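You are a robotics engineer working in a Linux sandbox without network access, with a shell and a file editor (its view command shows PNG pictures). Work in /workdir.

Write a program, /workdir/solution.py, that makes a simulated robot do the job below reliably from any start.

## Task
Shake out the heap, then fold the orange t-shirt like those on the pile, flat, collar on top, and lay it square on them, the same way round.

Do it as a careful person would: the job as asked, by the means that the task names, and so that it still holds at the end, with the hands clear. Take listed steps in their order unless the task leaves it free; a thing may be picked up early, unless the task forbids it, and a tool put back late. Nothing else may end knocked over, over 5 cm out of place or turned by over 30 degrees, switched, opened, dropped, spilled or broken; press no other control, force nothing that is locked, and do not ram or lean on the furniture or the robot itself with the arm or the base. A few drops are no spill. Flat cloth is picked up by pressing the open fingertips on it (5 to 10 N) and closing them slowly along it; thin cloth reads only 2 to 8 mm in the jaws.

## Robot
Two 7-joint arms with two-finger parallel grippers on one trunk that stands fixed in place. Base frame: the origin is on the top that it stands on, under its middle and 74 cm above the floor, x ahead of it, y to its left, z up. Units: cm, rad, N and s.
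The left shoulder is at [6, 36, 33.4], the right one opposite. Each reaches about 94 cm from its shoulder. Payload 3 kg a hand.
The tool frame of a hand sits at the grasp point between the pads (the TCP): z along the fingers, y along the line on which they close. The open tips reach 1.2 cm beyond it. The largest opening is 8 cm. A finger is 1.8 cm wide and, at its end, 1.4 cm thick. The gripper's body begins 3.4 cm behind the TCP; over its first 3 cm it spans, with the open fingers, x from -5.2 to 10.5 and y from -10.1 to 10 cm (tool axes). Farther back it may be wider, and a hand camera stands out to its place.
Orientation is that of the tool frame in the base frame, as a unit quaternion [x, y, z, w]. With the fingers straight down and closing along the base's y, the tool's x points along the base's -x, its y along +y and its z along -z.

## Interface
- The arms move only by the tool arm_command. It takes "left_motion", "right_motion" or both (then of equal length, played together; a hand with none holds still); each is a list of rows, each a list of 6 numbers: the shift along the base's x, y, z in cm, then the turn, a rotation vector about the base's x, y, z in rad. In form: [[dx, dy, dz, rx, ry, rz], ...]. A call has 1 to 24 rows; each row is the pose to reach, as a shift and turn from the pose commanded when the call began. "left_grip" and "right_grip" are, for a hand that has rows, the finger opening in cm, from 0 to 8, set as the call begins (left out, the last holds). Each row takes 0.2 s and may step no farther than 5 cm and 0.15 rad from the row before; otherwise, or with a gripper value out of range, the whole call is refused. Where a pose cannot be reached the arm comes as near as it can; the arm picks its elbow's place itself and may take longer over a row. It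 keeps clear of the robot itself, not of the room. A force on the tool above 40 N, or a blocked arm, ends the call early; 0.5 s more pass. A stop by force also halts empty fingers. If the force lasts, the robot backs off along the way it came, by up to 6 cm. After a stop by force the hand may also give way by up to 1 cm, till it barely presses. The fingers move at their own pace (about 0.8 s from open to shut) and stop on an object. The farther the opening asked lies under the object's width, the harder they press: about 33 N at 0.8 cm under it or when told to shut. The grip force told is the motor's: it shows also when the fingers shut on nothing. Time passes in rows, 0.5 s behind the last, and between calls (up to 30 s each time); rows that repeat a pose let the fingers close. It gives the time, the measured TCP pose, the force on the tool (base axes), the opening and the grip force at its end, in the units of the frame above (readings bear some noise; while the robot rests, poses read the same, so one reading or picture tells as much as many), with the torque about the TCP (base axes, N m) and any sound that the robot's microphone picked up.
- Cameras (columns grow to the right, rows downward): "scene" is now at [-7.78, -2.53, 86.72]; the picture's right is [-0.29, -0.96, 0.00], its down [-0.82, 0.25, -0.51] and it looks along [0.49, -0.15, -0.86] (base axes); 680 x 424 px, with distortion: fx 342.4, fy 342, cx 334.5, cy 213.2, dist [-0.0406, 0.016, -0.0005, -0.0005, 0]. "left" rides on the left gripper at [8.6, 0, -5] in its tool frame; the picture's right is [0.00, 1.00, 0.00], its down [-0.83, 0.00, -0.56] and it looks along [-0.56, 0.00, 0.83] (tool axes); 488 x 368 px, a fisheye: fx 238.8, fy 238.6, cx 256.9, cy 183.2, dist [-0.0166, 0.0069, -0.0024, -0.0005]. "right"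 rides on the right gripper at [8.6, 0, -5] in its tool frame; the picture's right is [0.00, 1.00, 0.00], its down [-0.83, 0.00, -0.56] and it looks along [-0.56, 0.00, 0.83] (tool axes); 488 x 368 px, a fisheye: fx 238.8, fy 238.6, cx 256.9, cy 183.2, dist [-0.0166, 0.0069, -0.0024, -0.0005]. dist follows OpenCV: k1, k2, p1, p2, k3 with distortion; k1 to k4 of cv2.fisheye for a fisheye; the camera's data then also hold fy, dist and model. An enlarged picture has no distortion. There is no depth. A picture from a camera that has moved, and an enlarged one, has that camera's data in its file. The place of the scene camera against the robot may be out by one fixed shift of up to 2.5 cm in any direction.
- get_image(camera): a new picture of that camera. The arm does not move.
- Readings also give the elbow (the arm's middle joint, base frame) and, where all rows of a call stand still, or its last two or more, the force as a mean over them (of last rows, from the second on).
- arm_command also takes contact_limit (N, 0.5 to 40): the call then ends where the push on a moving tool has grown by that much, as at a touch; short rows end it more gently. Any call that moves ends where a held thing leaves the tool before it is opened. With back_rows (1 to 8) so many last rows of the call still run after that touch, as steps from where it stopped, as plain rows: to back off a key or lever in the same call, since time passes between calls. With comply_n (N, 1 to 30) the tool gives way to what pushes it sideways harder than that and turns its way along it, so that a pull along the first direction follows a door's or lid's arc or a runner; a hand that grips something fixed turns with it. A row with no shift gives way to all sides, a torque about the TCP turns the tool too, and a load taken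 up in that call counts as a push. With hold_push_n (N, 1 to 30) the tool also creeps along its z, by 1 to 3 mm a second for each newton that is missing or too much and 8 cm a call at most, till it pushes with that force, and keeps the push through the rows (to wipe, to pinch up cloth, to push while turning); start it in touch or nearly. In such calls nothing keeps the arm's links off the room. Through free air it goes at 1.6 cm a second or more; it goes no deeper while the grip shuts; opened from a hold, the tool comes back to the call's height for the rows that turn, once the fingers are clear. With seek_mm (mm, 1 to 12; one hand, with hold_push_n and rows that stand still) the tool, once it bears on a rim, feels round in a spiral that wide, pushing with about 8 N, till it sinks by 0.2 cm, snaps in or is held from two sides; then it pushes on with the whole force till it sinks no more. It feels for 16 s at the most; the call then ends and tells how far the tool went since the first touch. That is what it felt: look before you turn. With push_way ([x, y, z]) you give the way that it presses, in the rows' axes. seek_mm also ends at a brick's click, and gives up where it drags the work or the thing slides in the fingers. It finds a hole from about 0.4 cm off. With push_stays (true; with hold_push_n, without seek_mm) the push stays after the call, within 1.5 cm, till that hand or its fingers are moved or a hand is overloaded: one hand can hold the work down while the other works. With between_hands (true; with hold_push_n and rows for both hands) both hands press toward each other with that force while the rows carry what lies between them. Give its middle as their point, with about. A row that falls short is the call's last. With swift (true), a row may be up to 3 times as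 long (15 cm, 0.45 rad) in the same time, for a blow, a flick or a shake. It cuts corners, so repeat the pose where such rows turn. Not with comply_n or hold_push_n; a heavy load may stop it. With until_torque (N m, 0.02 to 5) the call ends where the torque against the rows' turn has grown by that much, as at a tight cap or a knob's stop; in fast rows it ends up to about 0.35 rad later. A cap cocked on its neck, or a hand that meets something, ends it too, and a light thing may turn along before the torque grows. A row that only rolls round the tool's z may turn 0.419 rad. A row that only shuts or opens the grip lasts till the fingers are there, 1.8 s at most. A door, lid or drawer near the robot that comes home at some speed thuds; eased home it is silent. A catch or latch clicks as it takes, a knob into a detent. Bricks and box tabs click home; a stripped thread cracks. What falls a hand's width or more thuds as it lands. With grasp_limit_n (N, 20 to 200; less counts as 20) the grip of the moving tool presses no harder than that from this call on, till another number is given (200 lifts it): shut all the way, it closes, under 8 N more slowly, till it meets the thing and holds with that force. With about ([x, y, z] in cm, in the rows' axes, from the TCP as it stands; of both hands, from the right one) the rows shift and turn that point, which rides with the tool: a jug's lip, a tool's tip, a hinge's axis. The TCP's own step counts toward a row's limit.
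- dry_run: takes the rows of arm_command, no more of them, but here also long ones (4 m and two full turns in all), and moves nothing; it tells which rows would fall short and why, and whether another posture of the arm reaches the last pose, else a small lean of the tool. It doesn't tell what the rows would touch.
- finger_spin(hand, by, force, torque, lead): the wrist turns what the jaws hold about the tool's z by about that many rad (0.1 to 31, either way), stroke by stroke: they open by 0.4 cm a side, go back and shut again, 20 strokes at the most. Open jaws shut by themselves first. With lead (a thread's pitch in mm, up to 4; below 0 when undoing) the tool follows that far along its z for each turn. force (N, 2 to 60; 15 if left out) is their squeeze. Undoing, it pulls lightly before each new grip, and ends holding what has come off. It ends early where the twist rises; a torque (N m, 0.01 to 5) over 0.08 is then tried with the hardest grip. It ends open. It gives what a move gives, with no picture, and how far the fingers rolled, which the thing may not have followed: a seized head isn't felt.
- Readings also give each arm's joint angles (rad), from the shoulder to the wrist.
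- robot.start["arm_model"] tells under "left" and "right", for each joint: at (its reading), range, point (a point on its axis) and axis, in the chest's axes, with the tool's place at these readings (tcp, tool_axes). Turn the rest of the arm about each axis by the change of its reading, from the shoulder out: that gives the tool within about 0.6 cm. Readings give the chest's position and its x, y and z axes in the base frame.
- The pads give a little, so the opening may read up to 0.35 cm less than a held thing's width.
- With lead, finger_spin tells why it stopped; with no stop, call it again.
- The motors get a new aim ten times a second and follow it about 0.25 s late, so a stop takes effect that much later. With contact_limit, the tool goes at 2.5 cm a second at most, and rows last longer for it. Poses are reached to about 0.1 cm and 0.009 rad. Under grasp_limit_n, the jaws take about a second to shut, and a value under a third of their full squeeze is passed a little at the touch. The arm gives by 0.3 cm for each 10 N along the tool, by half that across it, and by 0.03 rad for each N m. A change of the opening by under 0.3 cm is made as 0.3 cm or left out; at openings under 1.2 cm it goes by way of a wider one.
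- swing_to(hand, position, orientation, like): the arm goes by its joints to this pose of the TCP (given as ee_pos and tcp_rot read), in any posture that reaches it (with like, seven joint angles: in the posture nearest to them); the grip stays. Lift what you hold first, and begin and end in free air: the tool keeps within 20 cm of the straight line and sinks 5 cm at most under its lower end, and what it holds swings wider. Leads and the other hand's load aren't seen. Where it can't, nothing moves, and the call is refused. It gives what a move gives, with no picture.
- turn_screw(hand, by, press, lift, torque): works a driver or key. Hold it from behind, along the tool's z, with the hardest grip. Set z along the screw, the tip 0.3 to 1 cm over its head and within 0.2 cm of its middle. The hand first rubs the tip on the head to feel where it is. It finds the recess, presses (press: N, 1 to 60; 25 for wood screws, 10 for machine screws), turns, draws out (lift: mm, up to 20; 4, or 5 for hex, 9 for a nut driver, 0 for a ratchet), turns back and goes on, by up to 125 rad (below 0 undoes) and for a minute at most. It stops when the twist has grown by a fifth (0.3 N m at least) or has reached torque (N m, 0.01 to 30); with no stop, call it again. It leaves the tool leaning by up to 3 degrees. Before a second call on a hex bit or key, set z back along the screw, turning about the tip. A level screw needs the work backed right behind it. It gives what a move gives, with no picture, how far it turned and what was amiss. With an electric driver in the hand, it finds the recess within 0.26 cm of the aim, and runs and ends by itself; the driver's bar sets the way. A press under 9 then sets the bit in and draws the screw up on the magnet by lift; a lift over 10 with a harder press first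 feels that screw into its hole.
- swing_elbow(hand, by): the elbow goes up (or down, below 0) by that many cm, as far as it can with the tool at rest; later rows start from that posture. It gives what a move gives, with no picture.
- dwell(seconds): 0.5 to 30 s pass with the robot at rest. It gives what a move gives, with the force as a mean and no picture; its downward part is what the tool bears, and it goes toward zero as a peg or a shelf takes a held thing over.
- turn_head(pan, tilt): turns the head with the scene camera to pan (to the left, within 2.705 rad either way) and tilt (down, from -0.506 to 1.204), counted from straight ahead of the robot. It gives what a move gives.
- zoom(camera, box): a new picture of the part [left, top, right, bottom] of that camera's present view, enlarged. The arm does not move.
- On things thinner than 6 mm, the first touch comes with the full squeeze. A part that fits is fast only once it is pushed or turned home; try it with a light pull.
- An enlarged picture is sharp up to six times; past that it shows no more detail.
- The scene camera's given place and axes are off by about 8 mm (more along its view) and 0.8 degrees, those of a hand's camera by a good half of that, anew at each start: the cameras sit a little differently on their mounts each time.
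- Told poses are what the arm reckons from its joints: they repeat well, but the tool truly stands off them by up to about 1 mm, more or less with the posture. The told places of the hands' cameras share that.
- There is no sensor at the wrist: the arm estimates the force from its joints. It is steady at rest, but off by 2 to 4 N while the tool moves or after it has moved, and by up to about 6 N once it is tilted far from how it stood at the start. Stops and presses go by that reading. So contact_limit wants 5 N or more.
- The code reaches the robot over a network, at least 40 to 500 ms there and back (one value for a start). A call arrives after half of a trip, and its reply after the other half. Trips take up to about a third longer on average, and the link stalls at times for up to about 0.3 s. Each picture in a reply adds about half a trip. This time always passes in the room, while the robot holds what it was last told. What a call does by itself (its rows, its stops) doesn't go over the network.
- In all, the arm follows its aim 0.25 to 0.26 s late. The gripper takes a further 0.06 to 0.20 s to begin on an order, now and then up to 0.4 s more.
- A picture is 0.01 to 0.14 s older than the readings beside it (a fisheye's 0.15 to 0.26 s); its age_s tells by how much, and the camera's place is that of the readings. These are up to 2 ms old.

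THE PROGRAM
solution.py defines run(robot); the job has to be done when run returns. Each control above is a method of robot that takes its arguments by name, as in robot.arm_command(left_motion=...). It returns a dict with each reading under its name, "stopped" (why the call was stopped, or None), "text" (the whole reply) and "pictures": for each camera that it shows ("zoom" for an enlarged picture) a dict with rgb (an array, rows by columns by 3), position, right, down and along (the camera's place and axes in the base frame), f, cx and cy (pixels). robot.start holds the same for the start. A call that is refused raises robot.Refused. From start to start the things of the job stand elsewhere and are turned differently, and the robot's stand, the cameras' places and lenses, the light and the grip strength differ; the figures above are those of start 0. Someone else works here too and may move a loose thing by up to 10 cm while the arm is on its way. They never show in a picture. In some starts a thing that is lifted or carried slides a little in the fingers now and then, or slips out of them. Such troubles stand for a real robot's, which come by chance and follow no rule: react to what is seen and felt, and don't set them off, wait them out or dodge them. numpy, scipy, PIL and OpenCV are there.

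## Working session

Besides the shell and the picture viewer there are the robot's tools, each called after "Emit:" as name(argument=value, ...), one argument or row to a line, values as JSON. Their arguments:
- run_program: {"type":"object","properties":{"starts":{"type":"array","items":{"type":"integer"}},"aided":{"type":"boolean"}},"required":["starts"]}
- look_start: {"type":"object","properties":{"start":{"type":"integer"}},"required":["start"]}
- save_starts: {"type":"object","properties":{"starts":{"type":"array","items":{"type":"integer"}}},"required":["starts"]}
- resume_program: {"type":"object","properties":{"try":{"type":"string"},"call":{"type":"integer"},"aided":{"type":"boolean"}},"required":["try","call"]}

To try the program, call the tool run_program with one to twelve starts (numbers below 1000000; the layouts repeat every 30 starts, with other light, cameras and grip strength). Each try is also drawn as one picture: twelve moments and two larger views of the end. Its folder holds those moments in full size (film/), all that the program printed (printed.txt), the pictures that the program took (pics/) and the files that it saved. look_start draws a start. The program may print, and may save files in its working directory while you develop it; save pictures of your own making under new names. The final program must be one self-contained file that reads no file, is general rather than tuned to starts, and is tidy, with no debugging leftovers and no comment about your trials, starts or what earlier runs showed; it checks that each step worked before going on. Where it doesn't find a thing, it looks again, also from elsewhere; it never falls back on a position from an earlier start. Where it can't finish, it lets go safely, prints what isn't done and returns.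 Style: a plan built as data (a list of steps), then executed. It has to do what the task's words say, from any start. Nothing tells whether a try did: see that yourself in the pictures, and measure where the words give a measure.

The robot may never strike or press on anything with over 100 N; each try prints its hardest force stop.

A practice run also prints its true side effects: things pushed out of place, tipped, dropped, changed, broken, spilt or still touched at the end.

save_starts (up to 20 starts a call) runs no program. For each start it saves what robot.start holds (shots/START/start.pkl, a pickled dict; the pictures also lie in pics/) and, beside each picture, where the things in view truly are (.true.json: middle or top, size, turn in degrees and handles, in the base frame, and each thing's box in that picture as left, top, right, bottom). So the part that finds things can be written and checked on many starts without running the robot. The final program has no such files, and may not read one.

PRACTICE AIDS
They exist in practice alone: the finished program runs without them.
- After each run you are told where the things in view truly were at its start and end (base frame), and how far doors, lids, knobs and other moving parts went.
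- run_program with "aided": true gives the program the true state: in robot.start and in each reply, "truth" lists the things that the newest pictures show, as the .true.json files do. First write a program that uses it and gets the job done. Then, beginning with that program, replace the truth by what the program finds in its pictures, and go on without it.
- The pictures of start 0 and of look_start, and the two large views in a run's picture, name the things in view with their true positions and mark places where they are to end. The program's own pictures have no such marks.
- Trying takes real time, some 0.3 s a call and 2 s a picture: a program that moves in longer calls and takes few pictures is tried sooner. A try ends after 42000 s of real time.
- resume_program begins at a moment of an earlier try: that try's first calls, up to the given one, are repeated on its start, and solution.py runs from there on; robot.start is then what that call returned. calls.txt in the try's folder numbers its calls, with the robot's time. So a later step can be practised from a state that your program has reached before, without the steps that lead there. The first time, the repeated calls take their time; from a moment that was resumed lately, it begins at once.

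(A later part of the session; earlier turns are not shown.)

```bash
cd /workdir/w; cat job.py
```

```text
# ---------------------------------------------------------------- grips

class Grip:
    """A pinch that lies `depth` inside the outline's point `tip`; `out` is the way out of the cloth."""

    def __init__(self, tip, out, depth=2.0, slack=0.3, opening=4.0):
        self.tip, self.out, self.depth, self.slack, self.opening = tip, unit(out), depth, slack, opening
        self.yaw = 0.0

    @property
    def xy(self):
        return self.tip - self.depth * self.out


def pinch_lean(hand, xy, yaw):
    """The lean, about the line on which the fingers close, with which the hand can pinch there."""
    for a in sorted(range(-26, 20, 2), key=abs):
        if comfortable(hand, xy, 1.5, a * direction(yaw)):
            return a * direction(yaw)
    return None


def arms_apart(left, right):
    """How far the two arms keep from each other, seen from above, with their hands at these places."""
    t = np.linspace(0, 1, 25)[:, None]
    a = SHOULDER["left"][:2] * (1 - t) + left * t
    b = SHOULDER["right"][:2] * (1 - t) + right * t
    return norm(a[:, None] - b).min()


def as_pair(left, right, along=None):
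    """The two grips with their pads along the held edge, or None if the arms can't take them so."""
    angle = -90 + wrap(heading(right.xy - left.xy) + 90)
    if abs(angle + 90) > 105 or arms_apart(left.xy, right.xy) < 13:
        return None
    yaw = angle if along is None else angle + wrap(along - angle, 180)
    pair = {}
    for hand, grip, turn in (("left", left, 0), ("right", right, 180)):
        pair[hand] = Grip(grip.tip, grip.out, grip.depth, grip.slack, grip.opening)
        pair[hand].yaw = yaw + turn
        if pinch_lean(hand, grip.xy, yaw + turn) is None:
            return None
    return pair


class Pile:
    """The top of the pile: middle, height, size, and the way from its collar to its fold."""

    def __init__(self, cams):
        region = (GRID[..., 1] > 8) & (GRID[..., 0] > 12) & (GRID[..., 0] < 56)
        patch = grow(View(cams[:1], region, 4.0).mask, -2.5)
        if patch.sum() < 60 * RES ** 2:
            raise Trouble("the pile is not in sight")
        heights = np.arange(1.0, 16.0, 0.25)
        spots = GRID[patch][None]

        def detail(cam, z):
            blue = sample(cam, np.dstack([spots, np.full(spots.shape[:2], z)]))[0][0, :, 2].astype(float)
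            return (blue - blue.mean()) / (blue.std() + 1e-9)

        self.z = heights[np.argmax([(detail(cams[0], z) * detail(cams[1], z)).mean() for z in heights])]
        self.view = view = View(cams, region, self.z - 0.5)
        corners = cv2.boxPoints(cv2.minAreaRect(view.outline.astype(np.float32))).astype(float)
        self.middle = corners.mean(0)
        short, long = sorted((corners[1] - corners[0], corners[2] - corners[1]), key=norm)
        self.width, self.length, self.way = norm(short), norm(long), unit(long)
        marks = GRID[white_print(view.rgb, view.mask)]
        toward_fold = marks.mean(0) - self.middle if len(marks) else np.array([1.0, 0.0])
        if self.way @ toward_fold < 0:
            self.way = -self.way
        self.corners = corners
        log("pile", self.middle.round(1), self.z, "%.1f x %.1f way %.0f print %.1f" % (self.width, self.length, heading(self.way), self.way @ toward_fold))
        show("pile", view.rgb, view.mask, [], [corners])


# ---------------------------------------------------------------- the job

SURVEY = {"left": pose((35, 2), 42, -90), "right": pose((36, -30), 42, 90)}
ASIDE = {"left": pose((42, 30), 30, -90), "right": pose((42, -55), 30, 90)}
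HALF_WIDTH = 8.8


class Job:
    def __init__(self, robot):
        self.robot, self.rig = robot, Rig(robot)
        self.holding = set()
        self.view = None
        self.laid = None
        self.face_down = None
        self.held_line = None
        self.stalls = 0
        self.best = 0
        code = int(abs(robot.start["left_ee_pos"][0]) * 100)
        self.bite = (1.3, 2.4)[code % 2]
        self.hem_fold = (8.3, 7.2)[code // 2 % 2]
        log("variant", self.bite, self.hem_fold)

    # ---- small moves

    def go(self, *legs, **options):
        stopped = self.rig.move(*legs, **options)
        self.check_hold()
        if stopped:
            raise Trouble(stopped)

    def check_hold(self):
        lost = {h for h in self.holding if self.rig.width(h) < 0.08}
        self.holding -= lost
        if lost:
            raise Trouble("the cloth slipped from the fingers")

    def let_go(self, hands, sweep=(0.0, 0.0), opening=4.0):
        """Opens the fingers, then draws them off along `sweep` and up."""
        rig = self.rig
        self.holding -= set(hands)
        rig.still(hands, 1, grip=opening)
        swept = {h: reaching(h, rig.at[h][:2] + sweep, rig.at[h][2] + 0.3, rig.at[h][3], rig.at[h][4:]) for h in hands}
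        return [swept, {h: reaching(h, p[:2], p[2] + 9, p[3]) for h, p in swept.items()}]

    def recover(self):
        """Puts down over the table whatever is still held, and frees the hands."""
        rig = self.rig
        if self.holding:
            hand = sorted(self.holding)[0]
            other = OTHER[hand]
            if other in self.holding:
                self.holding.discard(other)
            rig.move({hand: reaching(hand, rig.at[hand][:2], 48, rig.at[hand][3]),
                      other: reaching(other, rig.at[other][:2], 40, rig.at[other][3])}, grip={other: 5})
            rig.move({hand: reaching(hand, (42, -24 if hand == "left" else -2), 48, INWARD[hand]), other: ASIDE[other]},
                     {hand: reaching(hand, (38, -2 if hand == "left" else -24), 6, INWARD[hand])})
            self.holding.clear()
        rig.still(HANDS, 1, grip=5)
        rig.move({h: reaching(h, rig.at[h][:2], max(rig.at[h][2], 16), rig.at[h][3]) for h in HANDS})
        self.laid = self.held_line = None

    def to_survey(self, *before):
        rig = self.rig
        stopped = rig.move(*before, SURVEY)
        if stopped:
            for h in HANDS:
                rig.move({h: reaching(h, rig.at[h][:2], max(rig.at[h][2], 25), rig.at[h][3])})
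            stopped = rig.move(SURVEY)
        for h in HANDS:
            if h in self.posture and rig.at[h][2] > 20 and (stopped or abs(rig.state[h + "_joint angles"][2] - self.posture[h][2]) > 0.6):
                log("SWING", h)
                try:
                    rig.state = self.robot.swing_to(hand=h, position=SURVEY[h][:3].tolist(), like=self.posture[h],
                                                    orientation=attitude(SURVEY[h]).as_quat().tolist())
                except self.robot.Refused as why:
                    log(why)
                rig.at[h] = SURVEY[h].copy()
                rig.settle(h)

    def survey(self, *before):
        self.to_survey(*before)
        self.view = View([self.rig.picture(h) for h in HANDS], self.region)
        if self.view.area < 60:
            raise Trouble("the shirt is not in sight")
        return self.view

    def pinch(self, grips, others=None, thick=0.0):
        """Looks closely at each grip's place, presses the open fingers on it and shuts them."""
        rig = self.rig
        todo = dict(grips)
        for attempt in range(3):
            lean = {h: pinch_lean(h, g.xy, g.yaw) for h, g in todo.items()}
            if any(v is None for v in lean.values()):
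                raise Trouble("a grip is out of reach")
            hover = {h: reaching(h, g.xy, 14, g.yaw, lean[h]) for h, g in todo.items()}
            self.go({**(others or {}), **hover}, grip={h: g.opening for h, g in todo.items()})
            others = None
            for h, g in todo.items():
                close = View([rig.picture(h)], self.region, 0.4 + thick)
                tip = close.extreme(g.tip, g.out, g.slack, 3.5)
                show("close", close.rgb, close.mask, [g.tip] + ([] if tip is None else [tip]))
                if tip is None:
                    raise Trouble("the cloth is no longer where it was")
                g.tip = tip
                while g.xy[0] > self.far - 2.2 or g.xy[1] < self.side + 2.2:
                    g.depth += 0.25
                    if g.depth > 8:
                        raise Trouble("a grip lies off the table")
                closing = direction(g.yaw + 90)
                if abs(closing @ g.out) > 0.5 and self.bite < 2:
                    lean[h] = lean[h] - 1.2 * np.sign(closing @ g.out) * closing
            self.go(*({h: pose(g.xy, z + thick, g.yaw, lean[h]) for h, g in todo.items()} for z in (5, 2.6, 1.8)))
            rig.still(todo, 3 + int(2 * thick), hold_push_n=7)
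            rig.still(todo, 1, grip=0, hold_push_n=7)
            self.holding |= {h for h in todo if rig.width(h) > 0.1}
            log("PINCH", attempt, {h: (g.xy.round(1).tolist(), g.depth, rig.width(h)) for h, g in todo.items()})
            todo = {h: g for h, g in todo.items() if h not in self.holding}
            if not todo:
                return
            for g in todo.values():
                g.depth += 1.0
                g.opening = max(g.opening, 5.0)
        raise Trouble("the fingers did not catch the cloth")

    # ---- finding things

    def find_pile(self, *before):
        cams = []
        for x in (37, 48):
            self.go(*before, {"left": pose((x, 25), 40, -90, (0, 20))})
            cams.append(self.rig.picture("left"))
            before = ()
        self.pile = Pile(cams)

    def look_around(self):
        self.posture = {}
        self.to_survey()
        self.posture = {h: list(self.rig.state[h + "_joint angles"]) for h in HANDS}
        self.robot.turn_head(pan=-0.1, tilt=0.85)
        self.scene = self.rig.picture("scene")
        self.far, self.side = table_edges(self.rig.picture("right"))
        self.find_pile()
        self.left_end = float(np.clip(self.pile.corners[:, 1].min() - 7, 8, 14))
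        table = (GRID[..., 0] < self.far + 0.3) & (GRID[..., 0] > 10) & (GRID[..., 1] > self.side + 0.3)
        self.region = table & (GRID[..., 1] < 24) & ~grow(paint(self.pile.corners), 3.0)
        log("table %.1f %.1f left_end %.1f" % (self.far, self.side, self.left_end))

    # ---- shaking out

    def single_grip(self, view, hands, score):
        """The best of the outline's tips that one of these hands can pinch, the pads along the tip."""
        tips = view.corners() + [(p, view.around(p)[1], 0.0) for p in view.outline[::12]]
        for point, out, sharp in sorted(tips, key=lambda tip: -score(*tip)):
            grip = Grip(point, out, 1.9)
            for hand in hands:
                grip.yaw = INWARD[hand] + wrap(heading(out) - INWARD[hand], 180)
                on_table = point[0] < self.far - 1 and point[1] > self.side + 1
                if on_table and pinch_lean(hand, grip.xy, grip.yaw) is not None:
                    return hand, grip
        raise Trouble("no tip of the cloth is in reach")

    def hang_and_trail(self, hand, shake):
        """Hangs the shirt from one hand and trails its lowest tip on the table for the other hand."""
        rig, other = self.rig, OTHER[hand]
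        way = np.array([0.0, 1.0 if hand == "left" else -1.0])
        start = np.array([43.0, -29.0 if hand == "left" else 10.0])

        def along(cm, z):
            return reaching(hand, start + cm * way, z, INWARD[hand])

        self.holding.discard(other)
        self.go({hand: rig.shifted(hand, (0, 0, 10)), other: rig.shifted(other, np.r_[-8 * way, 5])},
                {hand: along(0, 56), other: ASIDE[other]}, grip={other: 4})
        if shake:
            self.go(*({hand: along(0, z)} for z in (42, 56, 42, 56)), step=14.5, swift=True)
        self.go({hand: along(0, 49)}, {hand: along(27, 37)},
                {hand: along(49, 17), other: pose(start + 2 * way, 26, INWARD[other])})
        view = View([rig.picture(other)], self.region)
        if view.area < 20:
            raise Trouble("the trailing end is not in sight")
        _, grip = self.single_grip(view, [other], lambda p, out, sharp: -p @ way + 5 * sharp)
        show("trail", view.rgb, view.mask, [grip.xy])
        self.pinch({other: grip})
        return norm(rig.tcp(hand) - rig.tcp(other))

    def shake_out(self, view=None, hangs=2):
        view = view or self.survey()
        hand, grip = self.single_grip(view, ("right", "left"), lambda p, out, sharp: norm(p - view.centre) + 5 * sharp)
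        show("heap", view.rgb, view.mask, [grip.xy])
        self.pinch({hand: grip}, {OTHER[hand]: ASIDE[OTHER[hand]]})
        for k in range(hangs):
            self.hang_and_trail(hand, shake=k == 0)
            hand = OTHER[hand]
        self.lift(turned=False)
        self.lay_flat()

    # ---- holding with both hands

    def between(self, middle, z, angle=-90.0, span=None):
        half = direction(angle) * (span or self.span) / 2
        return {"left": reaching("left", middle - half, z, angle + self.twist["left"]),
                "right": reaching("right", middle + half, z, angle + self.twist["right"])}

    def lift(self, turned=True):
        """Raises the shirt between the hands till it hangs free, and draws its upper edge taut."""
        rig = self.rig
        left, right = rig.tcp("left"), rig.tcp("right")
        angle = -90 + wrap(heading(right - left) + 90)
        self.span = norm(right - left)
        self.twist = {h: rig.at[h][3] - angle if turned else INWARD[h] + 90 for h in HANDS}
        start, middle = (left + right)[:2] / 2, np.array([44.0, -13.0])
        legs = [self.between(start + (middle - start) * t, 14 + 32 * t, angle + (-90 - angle) * t,
                             None if t else norm((right - left)[:2])) for t in (0, 0.33, 0.67, 1)]
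        self.go(*legs)
        rig.move(self.between(middle, 46, span=min(self.span + 24, 62)), step=1.0, contact_limit=6)
        self.check_hold()
        self.span = norm(rig.tcp("right") - rig.tcp("left")) - 1.2
        self.middle = middle
        log("TAUT %.1f" % self.span)

    def print_area(self, pts):
        rgb, seen = sample(self.rig.closeup(self.scene, pts[::20, ::20]), pts)
        cloth = largest(grow(grow(orange(rgb) & seen, 0.75), -0.75))
        show("face", rgb, cloth)
        return white_print(rgb, cloth).sum() / RES ** 2

    def hanging_print(self):
        z, y = np.meshgrid(np.arange(48, 2, -1 / RES), np.arange(32, -32, -1 / RES), indexing="ij")
        return self.print_area(np.dstack([np.full(z.shape, self.middle[0]), self.middle[1] + y, z]))

    def over_the_edge(self, ends):
        """The legs that lower the shirt beyond the table's far edge, ready to be drawn in to `ends`."""
        middle = (ends["left"] + ends["right"]) / 2
        angle = -90 + wrap(heading(ends["right"] - ends["left"]) + 90)
        beyond = np.array([self.far + 5 + abs(ends["right"][0] - ends["left"][0]) / 2, middle[1]])
        return [self.between(np.array([self.far + 7, middle[1]]), 38), self.between(beyond, 7, angle)], angle

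    def lay_flat(self):
        """Flaps the hanging shirt, then draws it over the far edge onto the table."""
        self.hanging_print()
        self.go(*(self.between(self.middle + (dx, 0), 46) for dx in (0, 9, -5, 9, -5, 9, 0)), step=14.5, swift=True)
        self.hanging_print()
        y = max(-14 - self.span / 2, self.side + 4)
        right = np.array([6 + np.sqrt(max(24.5 ** 2 - (y + 36) ** 2, 14 ** 2)), y])
        ends = {"right": right, "left": right - self.span * direction(-79)}
        legs, angle = self.over_the_edge(ends)
        middle = (ends["left"] + ends["right"]) / 2
        self.go(*legs, self.between(middle + (9, 0), 5, angle), self.between(middle, 10, angle), self.between(middle, 2.8, angle))
        self.held_line, self.laid = (ends["left"], ends["right"]), None
        self.survey(*self.let_go(HANDS))

    # ---- folding

    def fold_over(self, flaps, inward, tilt, lands):
        """The legs that turn flaps over; each is {hand: (place of the fold, cloth from there to the fingers)}."""
        legs = []
        for turn in (45, 90, 130, 180):
            leg = {}
            for h, (fold, rope) in flaps.items():
                reach = -rope * np.cos(np.radians(turn)) - (1.1 if turn == 180 else 0.8 if turn > 90 else 0)
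                z = max(lands[h] * min(turn / 90, 1), 1.4 + 0.85 * rope * np.sin(np.radians(turn)))
                leg[h] = reaching(h, fold + reach * inward, z, self.rig.at[h][3], -inward * tilt * turn / 180)
            legs.append(leg)
        return legs

    def lay_by_side(self, hem_hand, reach):
        """Draws the shirt, held by a hem corner and a sleeve, onto the table and folds that side over."""
        sleeve_hand = OTHER[hem_hand]
        hanging = self.hanging_print()
        if hem_hand == "right":
            shape, near = Shape((self.far - 21.7, self.left_end - 19.8), 103.0), -1
        else:
            shape, near = Shape((self.far - 23.3, self.left_end - 21.0), -90.0), 1
        across = reach[sleeve_hand] - reach[hem_hand]
        v = {hem_hand: 1.8, sleeve_hand: 1.8 + np.sqrt(max(self.span ** 2 - across ** 2, 100.0))}
        ends = {h: shape.place((near * reach[h], v[h])) for h in HANDS}
        inward = -near * shape.axes[0]
        legs, angle = self.over_the_edge(ends)
        legs.append(self.between((ends["left"] + ends["right"]) / 2 + 14 * inward, 5, angle))
        height = {hem_hand: 4.5, sleeve_hand: 15.0}
        gain = {hem_hand: 0.8, sleeve_hand: 6.5}
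        legs.append({h: reaching(h, ends[h] + gain[h] * inward, height[h], angle + self.twist[h]) for h in HANDS})
        self.go(*legs)
        laid = self.print_area(np.dstack([GRID, np.full(MAP_SHAPE, 1.0)])[50:210, 170:430])
        self.face_down = hanging > laid
        log("FACE hanging %.1f laid %.1f" % (hanging, laid))
        line = {hem_hand: self.hem_fold, sleeve_hand: HALF_WIDTH}
        flaps = {h: (shape.place((near * line[h], v[h])), reach[h] - line[h]) for h in HANDS}
        self.go(*self.fold_over(flaps, inward, 20, {hem_hand: 2.9, sleeve_hand: 3.2})[1:], step=3.0)
        self.laid, self.near, self.held_line = shape, near, None
        self.survey(*self.let_go(HANDS, 3.5 * inward))

    def side_grips(self, view, shape, side):
        """The grips at the hem corner and the sleeve of one side, where these lie open."""
        mirror = np.array([side, 1.0])
        grips = []
        for spot, out, depth, radius in ((HEM, (1, -1), None, 6.0), (SLEEVE, (1, 0.1), self.bite + 1.2, 6.0)):
            out = unit(out * mirror) @ shape.axes
            tip = view.extreme(shape.place(spot * mirror), out, 0.3, radius)
            if tip is None:
                return None
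            if depth is None:
                step = np.array([self.bite * side, -1.7]) @ shape.axes
                grips.append(Grip(tip, step, norm(step)))
            else:
                grips.append(Grip(tip, out, depth))
        return grips

    def plan_by_shape(self, view, shape):
        """The best pair of grips on a shirt that lies mostly open, and the hand that takes the hem."""
        neck = shape.covered(view, [(-9, 32), (9, 32), (9, 39), (-9, 39)])
        face_down = self.face_down if self.laid else white_print(view.rgb, view.mask).sum() < 4 * RES ** 2
        options = []
        sides = {side: self.side_grips(view, shape, side) for side in (1, -1)}
        for side, grips in sides.items():
            if not grips or (self.laid and side == self.near):
                continue
            flaw = norm(grips[0].tip - shape.place(HEM * (side, 1))) + norm(grips[1].tip - shape.place(SLEEVE * (side, 1)))
            for hem_hand, order in (("left", grips), ("right", grips[::-1])):
                pair = as_pair(*order, along=shape.angle)
                if pair:
                    keeps_face = cross(pair["right"].xy - pair["left"].xy, shape.middle - pair["left"].xy) > 0
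                    options.append((10 + 8 * (keeps_face == face_down) - flaw, pair, hem_hand))
        hems = [view.extreme(shape.place(HEM * (s, 1)), unit((s, -1)) @ shape.axes, 0.3, 5.0) for s in (1, -1)]
        if all(tip is not None for tip in hems):
            grips = [Grip(tip, unit((s, -1)) @ shape.axes, 2.6) for tip, s in zip(hems, (1, -1))]
            for order in (grips, grips[::-1]):
                pair = as_pair(*order)
                if pair:
                    options.append((0, pair, None))
        log("options", [(round(float(o[0]), 1), o[2]) for o in options], "neck %.2f face_down %s" % (neck, face_down))
        return max(options, key=lambda o: o[0])[1:] if options else (None, None)

    def plan_by_tips(self, view):
        """Two neighbouring tips of the outline, one of them far from the edge that was held last."""
        tips = [tip for tip in view.corners() if tip[0][0] < self.far + 0.5]
        options = []
        for a in tips:
            for b in tips:
                span = norm(a[0] - b[0])
                pair = as_pair(Grip(a[0], a[1], 2.2), Grip(b[0], b[1], 2.2)) if 18 < span < 44 else None
                if pair:
                    beside = cross(unit(b[0] - a[0]), view.points[::16] - a[0])
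                    cut_off = min((beside > 1).mean(), (beside < -1).mean())
                    fresh = 0.0
                    if self.held_line:
                        way = unit(self.held_line[1] - self.held_line[0])
                        fresh = max(abs(cross(way, tip[0] - self.held_line[0])) for tip in (a, b))
                    options.append((a[2] + b[2] - 4 * cut_off + fresh / 10 - abs(span - 29) / 15, pair))
        return max(options, key=lambda o: o[0])[1] if options else None

    def side_is_folded(self, view, shape):
        if not (self.laid and self.face_down):
            return False
        near = self.near
        band = shape.covered(view, [(-6.5, 1), (6.5, 1), (6.5, 38), (-6.5, 38)])
        own = shape.own(view.points) * (near, 1)
        edge = [own[abs(own[:, 1] - v) < 2, 0].max(initial=0) for v in (3, 10, 18, 26, 34)]
        log("folded? band %.2f edge" % band, np.round(edge, 1))
        return band > 0.93 and max(edge[1:]) < 13 and bool(self.side_grips(view, shape, -near))

    def spread(self):
        for _ in range(9):
            try:
                view = self.view or self.survey()
                shape = fit_shape(view, self.laid)
                share, matched = view.area / AREA, shape.matched(view)
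                log("ROUND t=%.0f area %.2f matched %.0f spilt %.0f" % (self.rig.state["t"], share, matched, shape.spilt(view)))
                show("survey", view.rgb, view.mask, [c[0] for c in view.corners()], [shape.place(PATTERN)])
                if self.side_is_folded(view, shape):
                    self.shape = shape
                    return
                if wall() > LIMIT:
                    break
                self.view = None
                self.stalls = 0 if share > self.best + 0.06 or share > 0.62 else self.stalls + 1
                self.best = share
                pair = hem_hand = None
                if share > 0.5 and matched > 58 and self.stalls < 2:
                    pair, hem_hand = self.plan_by_shape(view, shape)
                if not pair and share > 0.28 and self.stalls < 2:
                    pair = self.plan_by_tips(view)
                if not pair:
                    self.stalls = self.best = 0
                    self.shake_out(view, 1)
                    continue
                show("pair", view.rgb, view.mask, [g.xy for g in pair.values()])
                self.pinch(pair)
                self.lift()
                if hem_hand and 22 < self.span < 35:
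                    reach = {h: abs(shape.own(g.xy)[0]) - g.opening / 2 for h, g in pair.items()}
                    reach = {h: np.clip(u, 10, 12.5) if h == hem_hand else np.clip(u, 15, 21) for h, u in reach.items()}
                    self.lay_by_side(hem_hand, reach)
                else:
                    self.lay_flat()
            except Trouble as trouble:
                log("TROUBLE", trouble)
                self.recover()
                self.view = None
        raise Trouble("the shirt would not lie open")

    def fold_far_side(self):
        view, shape, far = self.view, self.shape, -self.near
        hem, sleeve = self.side_grips(view, shape, far)
        hem_hand = "left" if hem.tip[1] > sleeve.tip[1] else "right"
        pair = as_pair(*((hem, sleeve) if hem_hand == "left" else (sleeve, hem)), along=shape.angle)
        if not pair:
            raise Trouble("the far side is out of reach")
        own = shape.own(view.points) * (self.near, 1)
        near_edge = np.median([own[abs(own[:, 1] - v) < 2, 0].max() for v in (12, 20, 28, 34)])
        self.pinch(pair)
        inward, flaps = -far * shape.axes[0], {}
        for h, g in pair.items():
            line = (self.hem_fold if h == hem_hand else HALF_WIDTH) - 0.5 * np.clip(near_edge - HALF_WIDTH, -2, 2)
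            rope = abs(shape.own(g.xy)[0]) - g.opening / 2 - line
            flaps[h] = (g.xy + rope * inward, rope)
        log("FAR near_edge %.1f" % near_edge, flaps)
        self.go(*self.fold_over(flaps, inward, 12, {hem_hand: 3.0, OTHER[hem_hand]: 4.2}), step=3.0)
        self.survey(*self.let_go(HANDS, 3.5 * inward))
        self.measure("strip", shape.axes[1])

    def measure(self, name, way):
        """The folded shirt as a box whose second axis points nearest to `way`."""
        view = self.view
        along = np.roll(view.outline, 12, 0) - view.outline
        angle = np.degrees(np.angle(np.exp(4j * np.arctan2(along[:, 1], along[:, 0])).sum())) / 4
        box = Shape((0, 0), heading(way) + wrap(angle - heading(way), 90))
        own = box.own(view.points)
        low, high = np.percentile(own, [2, 98], axis=0)
        low, high = low - (high - low) / 48, high + (high - low) / 48
        self.box, self.size = Shape(box.place((low + high) / 2), box.angle), high - low
        log("MEASURE", name, self.box.middle.round(1), "%.0f" % box.angle, self.size.round(1), "fill %.2f" % (view.area / self.size.prod()))
        show(name, view.rgb, view.mask, [], [box.place([low, (low[0], high[1]), high, (high[0], low[1])])])
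        self.rig.closeup(self.scene, np.dstack([GRID, np.zeros(MAP_SHAPE)])[50:210:20, 170:430:20])

    def fold_in_half(self):
        box, (width, length) = self.box, self.size
        up = box.axes[1]
        grip = Grip(box.middle - up * length / 2, -up, self.bite, slack=3.0)
        grip.yaw = wrap(box.angle + 90, 180)
        self.pinch({"left": grip}, {"right": ASIDE["right"]}, thick=0.3)
        rope = (length - 3.0) / 2 + 0.55 - grip.depth - grip.opening / 2
        self.go(*self.fold_over({"left": (grip.xy + rope * up, rope)}, up, 20, {"left": 5.0}), step=3.5)
        self.survey(*self.let_go(["left"], 3.5 * up))
        self.measure("packet", up)

    def lay_on_pile(self):
        rig, box, length = self.rig, self.box, self.size[1]
        self.find_pile({"right": ASIDE["right"]})
        pile, up = self.pile, box.axes[1]
        grip = Grip(box.middle - up * length / 2, -up, self.bite + 0.3, slack=3.0, opening=5.0)
        turn = wrap(heading(pile.way) - box.angle)
        yaw = heading(pile.way) - 90
        grip.yaw = yaw - turn
        self.pinch({"left": grip}, thick=1.0)
        rope = length - grip.depth - grip.opening / 2

        def over(s, z, lean):
            xy = pile.middle + s * pile.way
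            return {"left": reaching("left", (max(xy[0], 19.0), xy[1]), pile.z + z, yaw, -lean * pile.way)}

        end = rope - pile.length / 2
        self.go({"left": pose(grip.xy + 4 * up, 10, grip.yaw)}, {"left": pose(grip.xy + 8 * up, rope + 12, grip.yaw)},
                over(-9, rope + 5, 30), step=3.5)
        rig.picture("scene")
        self.go(over(-9, rope + 1.5, 35), over(-2, rope - 5, 35), over(end - 1, 5.5, 30), over(end, 3.4, 25), step=2.5)
        legs = self.let_go(["left"], 3.0 * pile.way, 5.0)
        self.find_pile(*legs)
        self.go({"left": pose((45, 8), 40, -90)})
        rig.closeup(self.scene, np.array([[*(pile.middle + d), 4] for d in ((22, 22), (-22, -22), (22, -22), (-22, 22))]))


LIMIT = 4500


def run(robot):
    job = Job(robot)
    try:
        job.look_around()
        job.view = None
        try:
            job.shake_out()
        except Trouble as trouble:
            log("TROUBLE", trouble)
            job.recover()
            job.view = None
        for step in (job.spread, job.fold_far_side, job.fold_in_half, job.lay_on_pile):
            log("STEP", step.__name__)
            step()
    except Trouble as trouble:
        log("END", trouble)
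        print(trouble)
    except Exception:
        log(traceback.format_exc())
        print(traceback.format_exc()[-200:])
    print("wall %.0f" % wall())
```

```bash
cd /workdir/w; cat fake.py mock1.py p2.py libv.py rows.py sel.py; ls ../runs | head -60; cat ../runs/011*/log.txt | head -60
```

```text
# test harness: scripted cloth drawn into the hand cameras' pictures; the arms move 9 cm higher than told
import inspect
class Fake:
    def __init__(s, robot, up=9.0, case=None):
        s.r, s.up, s.Refused = robot, up, robot.Refused
        s.w = {h: 8.0 for h in HANDS}
        s.start = s.fix(robot.start)
        s.case = int(abs(robot.start["left_ee_pos"][0]) * 100) % 6 if case is None else case
        log("CASE", s.case)
        s.polys = [np.array([(31, -26), (35, -5), (48, -13), (48, -26)], float)]
        s.sides = 0
    def fix(s, st):
        st = dict(st)
        for h in HANDS:
            p = list(st[h + "_ee_pos"]); p[2] -= s.up; st[h + "_ee_pos"] = p; st[h + "_width"] = s.w[h]
        return st
    def turn_head(s, **k): return s.r.turn_head(**k)
    def zoom(s, **k): return s.r.zoom(**k)
    def swing_to(s, **k):
        k["position"][2] += s.up
        return s.fix(s.r.swing_to(**k))
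    def arm_command(s, **k):
        k.pop("hold_push_n", None)
        for h in HANDS:
            if h + "_grip" in k: s.w[h] = max(0.4, k[h + "_grip"])
        if k.pop("contact_limit", None):
            j = s.job; want = 49 if j.held_line is None and not j.laid and not s.polys[0].shape[0] > 8 else j.span + 1.5
            n = int(np.clip((want - j.span) / 2, 1, 12))
            for h in HANDS: k[h + "_motion"] = k[h + "_motion"][:n]
        up0 = s.up
        return s.fix(s.r.arm_command(**k))
    def get_image(s, camera):
        r = s.r.get_image(camera=camera)
        if camera == "scene": return r
        cam = dict(r["pictures"][camera]); cam["position"] = np.array(cam["position"]) - (0, 0, s.up)
        names = [f.function for f in inspect.stack()]
        j = s.job
        if "pinch" not in names and "find_pile" not in names:
            if "hang_and_trail" in names:
                h = sorted(j.holding)[0]; p = j.rig.tcp(h)[:2]; g = -1 if h == "left" else 1
                s.polys = [p + np.array([(-6, 5 * g), (-7, 28 * g), (1, 36 * g), (7, 29 * g), (6, 5 * g)])]
            elif "lay_flat" in names:
                L, R = j.held_line; c = s.case
                a, b = [(HEM * (-1, 1), SLEEVE), (SLEEVE * (-1, 1), HEM), (SLEEVE, SLEEVE * (-1, 1)), (HEM * (-1, 1), HEM), (HEM * (-1, 1), SLEEVE), (SLEEVE * (-1, 1), HEM)][c]
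                ang = heading(R - L) - heading(b - a) + 90
                sh = Shape((0, 0), ang); sh.middle = (L + R) / 2 - sh.place((a + b) / 2)
                P = sh.place(PATTERN); n = unit([-(R - L)[1], (R - L)[0]]); d = (P - L) @ n
                dense = np.vstack([np.linspace(P[i - 1], P[i], 20) for i in range(len(P))]); d = (dense - L) @ n
                s.polys = [dense - np.minimum(d + 2, 0)[:, None] * n]
            elif "lay_by_side" in names:
                P = PATTERN.copy(); P[:, 0] = np.minimum(P[:, 0] * j.near, 8.8) * j.near
                s.polys = [j.laid.place(P)]; s.sh = j.laid
                s.sides += 1; j.face_down = s.case < 4 or s.sides > 1
            elif "fold_far_side" in names:
                s.sh = Shape(s.sh.middle + (2, 0), s.sh.angle)
                s.polys = [s.sh.place([(-9, 0), (9, 0), (9, 41), (-9, 41)])]
            elif "fold_in_half" in names:
                s.polys = [s.sh.place([(-9, 18), (9, 18), (9, 39), (-9, 39)])]
        im = np.full(MAP_SHAPE + (3,), (190, 170, 140), np.uint8)
        im[(GRID[..., 0] < 55.3) & (GRID[..., 1] > -42.6)] = (120, 130, 135)
        pile = Shape([(28, 26), (40, 38), (28, 38), (40, 26), (34, 32), (30, 30)][s.case], [25, -25, -20, 20, 0, 10][s.case])
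        im[paint(pile.place([(-9, 10), (9, 10), (9, 32), (-9, 32)]))] = (210, 100, 40)
        im[paint(pile.place([(-5, 24), (5, 24), (5, 27), (-5, 27)]))] = (230, 220, 210)
        for P in s.polys: im[paint(P)] = (210, 100, 40)
        U, V = np.meshgrid(np.arange(488), np.arange(368)); a = (U - cam["cx"]) / cam["f"]; b = (V - cam["cy"]) / cam["fy"]
        td = np.hypot(a, b) + 1e-9; t = td * (1 + 0.012 * td ** 2)
        D = (np.sin(t) * a / td)[..., None] * cam["right"] + (np.sin(t) * b / td)[..., None] * cam["down"] + np.cos(t)[..., None] * cam["along"]
        z = 5.0 if "find_pile" in names else 0.4
        k = (z - cam["position"][2]) / np.minimum(D[..., 2], -0.05)
        px = to_pixels(cam["position"][:2] + k[..., None] * D[..., :2]).astype(np.float32)
        cam["rgb"] = cv2.remap(im, px[..., 0], px[..., 1], cv2.INTER_LINEAR, borderValue=(100, 100, 100))
        return {"pictures": {camera: cam}}
_run, _Job = run, Job
def run(robot, up=9.0, case=None):
    global Job
    if up:
        r = Rig(robot)
        r.move({"left": pose((45, 10), 20, -90), "right": pose((38, -38), 20, 90)})
        r.move({"left": pose((45, 8), 3, -90), "right": pose((38, -38), 3, 90)}, {"left": pose((45, 8), 1.8, -90), "right": pose((38, -38), 1.8, 90)}, grip={"left": 4, "right": 4})
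        r.still(HANDS, 3, hold_push_n=7); r.still(HANDS, 1, grip=0, hold_push_n=7)
        r.move({"left": pose((45, 10), 25, -90), "right": pose((38, -38), 25, 90)})
        class S: pass
        w = S(); w.start = r.state; w.Refused = robot.Refused
        for n in ("turn_head", "zoom", "swing_to", "arm_command", "get_image"): setattr(w, n, getattr(robot, n))
        case = int(abs(robot.start["left_ee_pos"][0]) * 100) % 6
        robot = w
    f = Fake(robot, up, case)
    class Job(_Job):
        def __init__(s, robot):
            _Job.__init__(s, robot); f.job = s
    _run(f)
import sys,pickle,numpy as np,os
from scipy.spatial.transform import Rotation as Rot
sys.path.insert(0,'/workdir/w')
import kin
class R:
    class Refused(Exception):pass
    def __init__(s,i):
        s.start=pickle.load(open(f'/workdir/shots/{i}/start.pkl','rb')); s.s=dict(s.start); s.q={h:np.array(s.s[h+'_joint angles']) for h in('left','right')}
    def get_image(s,camera):
        c=dict(s.start['pictures'][camera])
        if camera!='scene':
            Q=Rot.from_quat(s.s[camera+'_tcp_rot'])
            c['position']=np.array(s.s[camera+'_ee_pos'])+Q.apply([8.6,0,-5]); c['right']=Q.apply([0,1,0]); c['down']=Q.apply([-.83,0,-.5578]); c['along']=Q.apply([-.5578,0,.83])
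        return {'pictures':{camera:c}}
    def zoom(s,**k): return {'pictures':{'zoom':s.start['pictures']['scene']}}
    def turn_head(s,**k): return s.s
    def swing_to(s,**k): s.q[k['hand']]=np.array(k['like']); s.s=dict(s.s); s.s[k['hand']+'_joint angles']=k['like']; return s.s
    def arm_command(s,**k):
        s.s=dict(s.s); bad={}
        for h in('left','right'):
            if h+'_motion' in k:
                m=np.array(k[h+'_motion']); d=np.diff(np.vstack([np.zeros(6),m]),axis=0); f=3 if k.get('swift') else 1
                assert len(m)<=24 and np.linalg.norm(d[:,:3],axis=1).max()<=5*f and np.linalg.norm(d[:,3:],axis=1).max()<=.15*f
                for row in m:
                    p=np.array(s.s[h+'_ee_pos'])+row[:3]; Q=Rot.from_rotvec(row[3:])*Rot.from_quat(s.s[h+'_tcp_rot'])
                    q=s.q[h].copy(); q[0]+=q[2]*.3; q[2]*=.7
                    s.q[h],e=kin.ik(h,p,Q,q); el=kin.fk(h,s.q[h],True)[2][3]
                    if e>.3 or el[0]<-14: bad[h]=(p.round(1).tolist(),round(e,1),round(el[0]))
                s.s[h+'_ee_pos']=p.round(2).tolist(); s.s[h+'_tcp_rot']=Q.as_quat().tolist(); n=len(m); s.s[h+'_elbow']=el; s.s[h+'_joint angles']=s.q[h]
        s.s['t']+=n*.2+.8; s.s['stopped']=None
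        if bad: print('  bad t=%.1f'%s.s['t'],bad)
        return s.s
os.makedirs('/tmp/mk',exist_ok=True); os.chdir('/tmp/mk'); os.system('rm -f *.png')
exec(''.join(open('/workdir/w/'+f+'.py').read() for f in('dbg','base','job','fake')))
run(R(0),0,int(sys.argv[1]))
print('\n'.join(l[:170] for l in _LOG if not l.startswith('  ') and not l.startswith('PINCH')))
def rows_for(rig, legs):
    args = {}
    for h in HANDS:
        back = Rot.from_quat(rig.state[h + "_tcp_rot"]).inv(); now = rig.at[h]; rows = []
        for leg in legs:
            goal = leg.get(h, now)
            for t in (0.25, 0.5, 0.75, 1):
                r = now + (goal - now) * t
                rows.append(np.r_[r[:3] - rig.tcp(h), (attitude(r) * back).as_rotvec()].tolist())
            now = goal
        args[h + "_motion"] = rows
    return args
def run(robot):
    rig = Rig(robot)
    log(robot.start["arm_model"]["right"])
    S = {"left": pose((35, 2), 42, -90), "right": pose((36, -30), 42, 90)}
    rig.move(S)
    def dry(name, *legs):
        t = time.time()
        try:
            r = robot.dry_run(**rows_for(rig, legs))
            log(name, "%.1fs" % (time.time() - t), {k: v for k, v in r.items() if k not in ("pictures", "truth")})
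        except Exception as e:
            log(name, "EXC", e)
    dry("ok", {"left": pose((40, 5), 14, -90), "right": pose((40, -25), 14, 90)})
    dry("far", {"left": pose((60, -45), 14, -90), "right": pose((40, -55), 14, 90)})
    dry("f1", {"left": pose((24, -1), 14, 11), "right": pose((48, 4), 14, 191)})
    dry("f1b", {"left": pose((24, -1), 14, 11), "right": pose((48, 4), 14, 11)})
    dry("f13", {"left": pose((50, -33), 14, -185, (26, -2)), "right": pose((27, -31), 14, -5, (-24, 1))})
    dry("f3", {"left": pose((51, -23), 14, -165), "right": pose((28, -28), 14, 15, (-20, 0))})
    dry("clash", {"left": pose((40, -8), 14, -90), "right": pose((40, -14), 14, 90)})
    dry("post", {"left": pose((9, 2), 8, -90), "right": pose((40, -25), 14, 90)})
    dry("wall", {"left": pose((40, 5), 14, -90), "right": pose((20, -26), 4, 90)})
import json,glob,re,os,ast,numpy as np,cv2
def cam(f):
    j=json.load(open(f[:-4]+'.json')); j=j.get('camera',j)
    c={k:(np.array(v) if isinstance(v,list) and k!='dist' else v) for k,v in j.items()}
    c['rgb']=cv2.imread(f)[:,:,::-1].copy(); return c
def surveys(run):
    """(name, [left,right], info) for each survey of a run"""
    out=[]
    for d in sorted(glob.glob(f'/workdir/runs/{run}_start*'),key=lambda d:int(d.split('start')[1])):
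        L=open(d+'/log.txt').read().split('\n')
        calls={int(l.split()[0]):float(l.split()[1]) for l in open(d+'/calls.txt') if l[:1].isdigit()}
        fs=sorted(glob.glob(d+'/pics/*_left.png'))
        pairs=[]
        for f in fs:
            n=int(os.path.basename(f)[:3]); g=d+'/pics/%03d_right.png'%(n+1)
            if n and os.path.exists(g):
                c=cam(f)
                if c['position'][2]>44: pairs.append((f,g))
        info=[];T=None
        for l in L:
            if l.startswith('table'): tab=[float(x) for x in re.findall(r'-?[\d.]+',l)]
            if l.startswith('    T '):
                m=re.match(r'    T (\[\[.*\]\]) (\[.*\])',l); T=np.array(ast.literal_eval(m.group(1))+[ast.literal_eval(m.group(2))])
            m=re.match(r'  show (\d+) (survey|strip|packet|heap)',l)
            if m and (m.group(2)!='heap' or not info): info.append(dict(n=int(m.group(1)),kind=m.group(2),T=T,far=tab[0],side=tab[1]))
        if len(info)!=len(pairs): print('mismatch',d,len(info),len(pairs))
        for i,p in zip(info,pairs): out.append((d.split('start')[1]+':%d'%i['n'],p,i))
    return out
import sys,glob,cv2,numpy as np,re
# rows.py out.png run size pattern starts...
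out,run,size,pat=sys.argv[1:5]; size=int(size); rows=[]
for s in sys.argv[5:]:
    ims=[];last=None
    for f in sorted(glob.glob(f'/workdir/runs/{run}_start{s}/d*_*.png'),key=lambda f:int(re.search(r'/d(\d+)_',f).group(1))):
        if not re.search(pat,f.split('/')[-1]): continue
        im=cv2.imread(f)
        if im.shape[0]==576: im=im[60:500,330:860]
        im=cv2.resize(im,(int(size*1.2),size),interpolation=cv2.INTER_AREA)
        cv2.putText(im,s+':'+f.split('/')[-1][1:-4],(3,14),0,0.5,(255,255,255),2);cv2.putText(im,s+':'+f.split('/')[-1][1:-4],(3,14),0,0.5,(0,0,0),1)
        ims.append(im)
    rows.append(ims[:max(1,int(2000//(size*1.2)))])
n=max(map(len,rows))
cv2.imwrite(out,np.vstack([np.hstack(r+[np.zeros_like(rows[0][0])]*(n-len(r))) for r in rows]))
import sys,glob,cv2,numpy as np
# sel.py out cols size run_start n n n ...
out,cols,size=sys.argv[1],int(sys.argv[2]),int(sys.argv[3]); ims=[]; d=None
for a in sys.argv[4:]:
    if 'start' in a: d='/workdir/runs/'+a; continue
    f=(glob.glob(f'{d}/d{int(a):02d}_*.png') if a.isdigit() else glob.glob(f'{d}/pics/{a[1:]}*.png'))[0]
    im=cv2.imread(f)
    if im.shape[0]==576 and a.isdigit(): im=im[60:500,330:860] if 'pile' not in f else im[60:500,0:530]
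    s=min(size/im.shape[0],size*1.2/im.shape[1]); im=cv2.resize(im,None,fx=s,fy=s,interpolation=cv2.INTER_AREA if s<1 else cv2.INTER_CUBIC)
    c=np.zeros((size,int(size*1.2)+1,3),np.uint8); c[:im.shape[0],:im.shape[1]]=im[:size]
    t=d.split('start')[1]+':'+f.split('/')[-1][:-4]
    cv2.putText(c,t,(3,14),0,0.5,(255,255,255),2);cv2.putText(c,t,(3,14),0,0.5,(0,0,0),1); ims.append(c)
while len(ims)%cols: ims.append(ims[0]*0)
cv2.imwrite(out,np.vstack([np.hstack(ims[i:i+cols]) for i in range(0,len(ims),cols)]))
002_start1
004_start0
005_start0
005_start1
005_start2
005_start6
006_start0
006_start1
006_start13
006_start17
006_start19
006_start2
006_start3
006_start4
006_start5
006_start6
006_start8
006_start9
007_start0
008_start2
009_start0
009_start1
009_start3
009_start4
009_start6
009_start9
010_start0
010_start1
010_start13
010_start15
010_start2
010_start20
010_start3
010_start4
010_start5
010_start6
010_start7
010_start9
011_start0
{'at': [-0.18169, -0.61715, 0.03665, 2.79689, 0.02583, 0.96133, -0.16668], 'range': [[-2.86234, 2.86234], [-1.72788, 1.72788], [-2.86234, 2.86234], [0.10472, 3.03687], [-2.86234, 2.86234], [-0.57596, 3.12414], [-3.64774, 2.07694]], 'point': [[6.0, -36.0, 0.0], [6.0, -36.0, 0.0], [-11.99, -32.7, 25.77], [-5.32, -33.61, 30.55], [30.43, -39.41, 15.34], [30.43, -39.41, 15.34], [39.11, -40.87, 4.64]], 'axis': [[0.0, 0.0, 1.0], [0.1807, 0.9835, 0.0], [-0.5692, 0.1046, 0.8155], [0.1512, 0.9883, -0.0212], [0.8088, -0.136, -0.5722], [0.1658, 0.9862, 0.0], [0.0004, -0.0001, -1.0]], 'slides': [False, False, False, False, False, False, False], 'tcp': [39.11, -40.87, -5.36], 'tool_axes': [[-1.0, 0.0, -0.0004], [0.0, 1.0, -0.0001], [0.0004, -0.0001, -1.0]]}
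  t=3.1 l [34.93, 2.09, 41.97] w8.00 F[0.1, 1.1, -1.4] e2 q0.2 r [35.98, -30.0, 41.98] w8.00 F[0.2, 0.6, -1.1] e-10 q-0.1 9s  
ok 0.4s {'stopped': None, 'text': 'every row is in reach', 'every row is in reach': ''}
far 1.2s {'stopped': None, 'text': 'left hand would fall short: row 3, 4 (row 3: the arm is stretched; short by 5.0 cm and 0.0 rad; no clear posture reaches the last pose from here)', 'left hand would fall short': 'row 3, 4 (row 3: the arm is stretched; short by 5.0 cm and 0.0 rad; no clear posture reaches the last pose from here)'}
f1 1.5s {'stopped': None, 'text': 'every row is in reach', 'every row is in reach': ''}
f1b 1.6s {'stopped': None, 'text': 'left hand would fall short: row 3 (row 3: the arm would meet the other arm; short by 6.0 cm and 0.349 rad; another posture of the arm reaches the last pose)', 'left hand would fall short': 'row 3 (row 3: the arm would meet the other arm; short by 6.0 cm and 0.349 rad; another posture of the arm reaches the last pose)'}
f13 2.2s {'stopped': None, 'text': 'left hand would fall short: row 3, 4 (row 3: the arm would meet the other arm; short by 2.3 cm and 0.087 rad; another posture of the arm reaches the last pose)\nright hand would fall short: row 4 (row 4: the arm would meet the other arm; short by 6.6 cm and 0.384 rad; another posture of the arm reaches the last pose)', 'left hand would fall short': 'row 3, 4 (row 3: the arm would meet the other arm; short by 2.3 cm and 0.087 rad; another posture of the arm reaches the last pose)', 'right hand would fall short': 'row 4 (row 4: the arm would meet the other arm; short by 6.6 cm and 0.384 rad; another posture of the arm reaches the last pose)'}
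f3 0.9s {'stopped': None, 'text': 'every row is in reach', 'every row is in reach': ''}
clash 1.9s {'stopped': None, 'text': 'left hand would fall short: row 4 (row 4: the arm would meet the other arm; short by 2.9 cm and 0.0 rad; another posture of the arm reaches the last pose)\nright hand would fall short: row 4 (row 4: the arm would meet the other arm; short by 3.2 cm and 0.0 rad; another posture of the arm reaches the last pose)', 'left hand would fall short': 'row 4 (row 4: the arm would meet the other arm; short by 2.9 cm and 0.0 rad; another posture of the arm reaches the last pose)', 'right hand would fall short': 'row 4 (row 4: the arm would meet the other arm; short by 3.2 cm and 0.0 rad; another posture of the arm reaches the last pose)'}
post 1.0s {'stopped': None, 'text': "left hand would fall short: row 4 (row 4: the arm would meet the robot's body; short by 3.0 cm and 0.0 rad; no clear posture reaches the last pose from here; it does with the tool turned by [0.0, 0.524, 0.0] rad about the base axes)", 'left hand would fall short': "row 4 (row 4: the arm would meet the robot's body; short by 3.0 cm and 0.0 rad; no clear posture reaches the last pose from here; it does with the tool turned by [0.0, 0.524, 0.0] rad about the base axes)"}
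wall 0.9s {'stopped': None, 'text': 'right hand would fall short: row 3, 4 (row 3: joint 4 at its end (1 is at the shoulder); short by 10.4 cm and 0.0 rad; no clear posture reaches the last pose from here; it does with the tool turned by [-0.262, 0.0, 0.0] rad about the base axes)', 'right hand would fall short': 'row 3, 4 (row 3: joint 4 at its end (1 is at the shoulder); short by 10.4 cm and 0.0 rad; no clear posture reaches the last pose from here; it does with the tool turned by [-0.262, 0.0, 0.0] rad about the base axes)'}
```

View /workdir/start0/pics/000_scene.png

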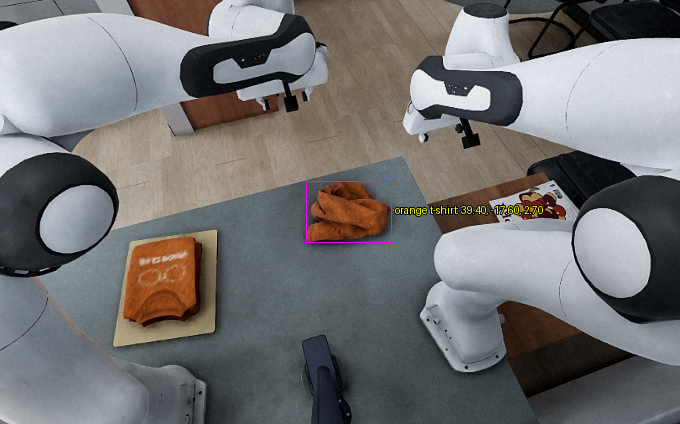

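```bash
cd /workdir; python3 w/rows.py /tmp/a.png 010 200 'survey|strip|packet|heap' 0 1 2 3 4 5 6 7; grep -h -E "MEASURE|FAR|STEP|END" runs/010_start*/log.txt | cut -c1-160
```

```text
STEP spread
END the shirt would not lie open
STEP spread
END the shirt would not lie open
STEP spread
END the shirt would not lie open
STEP spread
END the shirt would not lie open
STEP spread
END the shirt would not lie open
STEP spread
END the shirt would not lie open
STEP spread
END the shirt would not lie open
STEP spread
STEP fold_far_side
FAR near_edge 10.5 {'left': (array([42.47054373, 11.89754262]), np.float64(2.5228621079485603)), 'right': (array([ 40.94367071, -17.10555249]), np.float64(11.28
MEASURE strip [31.5 -7. ] -92 [19.9 41.4] fill 0.98
STEP fold_in_half
MEASURE packet [ 30.7 -16. ] -92 [20.1 23.4] fill 0.95
STEP lay_on_pile
STEP spread
STEP fold_far_side
FAR near_edge 8.9 {'left': (array([43.49711037, -8.87369522]), np.float64(10.46007814069036)), 'right': (array([ 47.94337069, -33.32037612]), np.float64(4.77584
MEASURE strip [ 36.4 -17.1] 106 [18.8 40.5] fill 0.97
STEP fold_in_half
END a grip is out of reach
STEP spread
END the shirt would not lie open
STEP spread
END the shirt would not lie open
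STEP spread
END the shirt would not lie open
```

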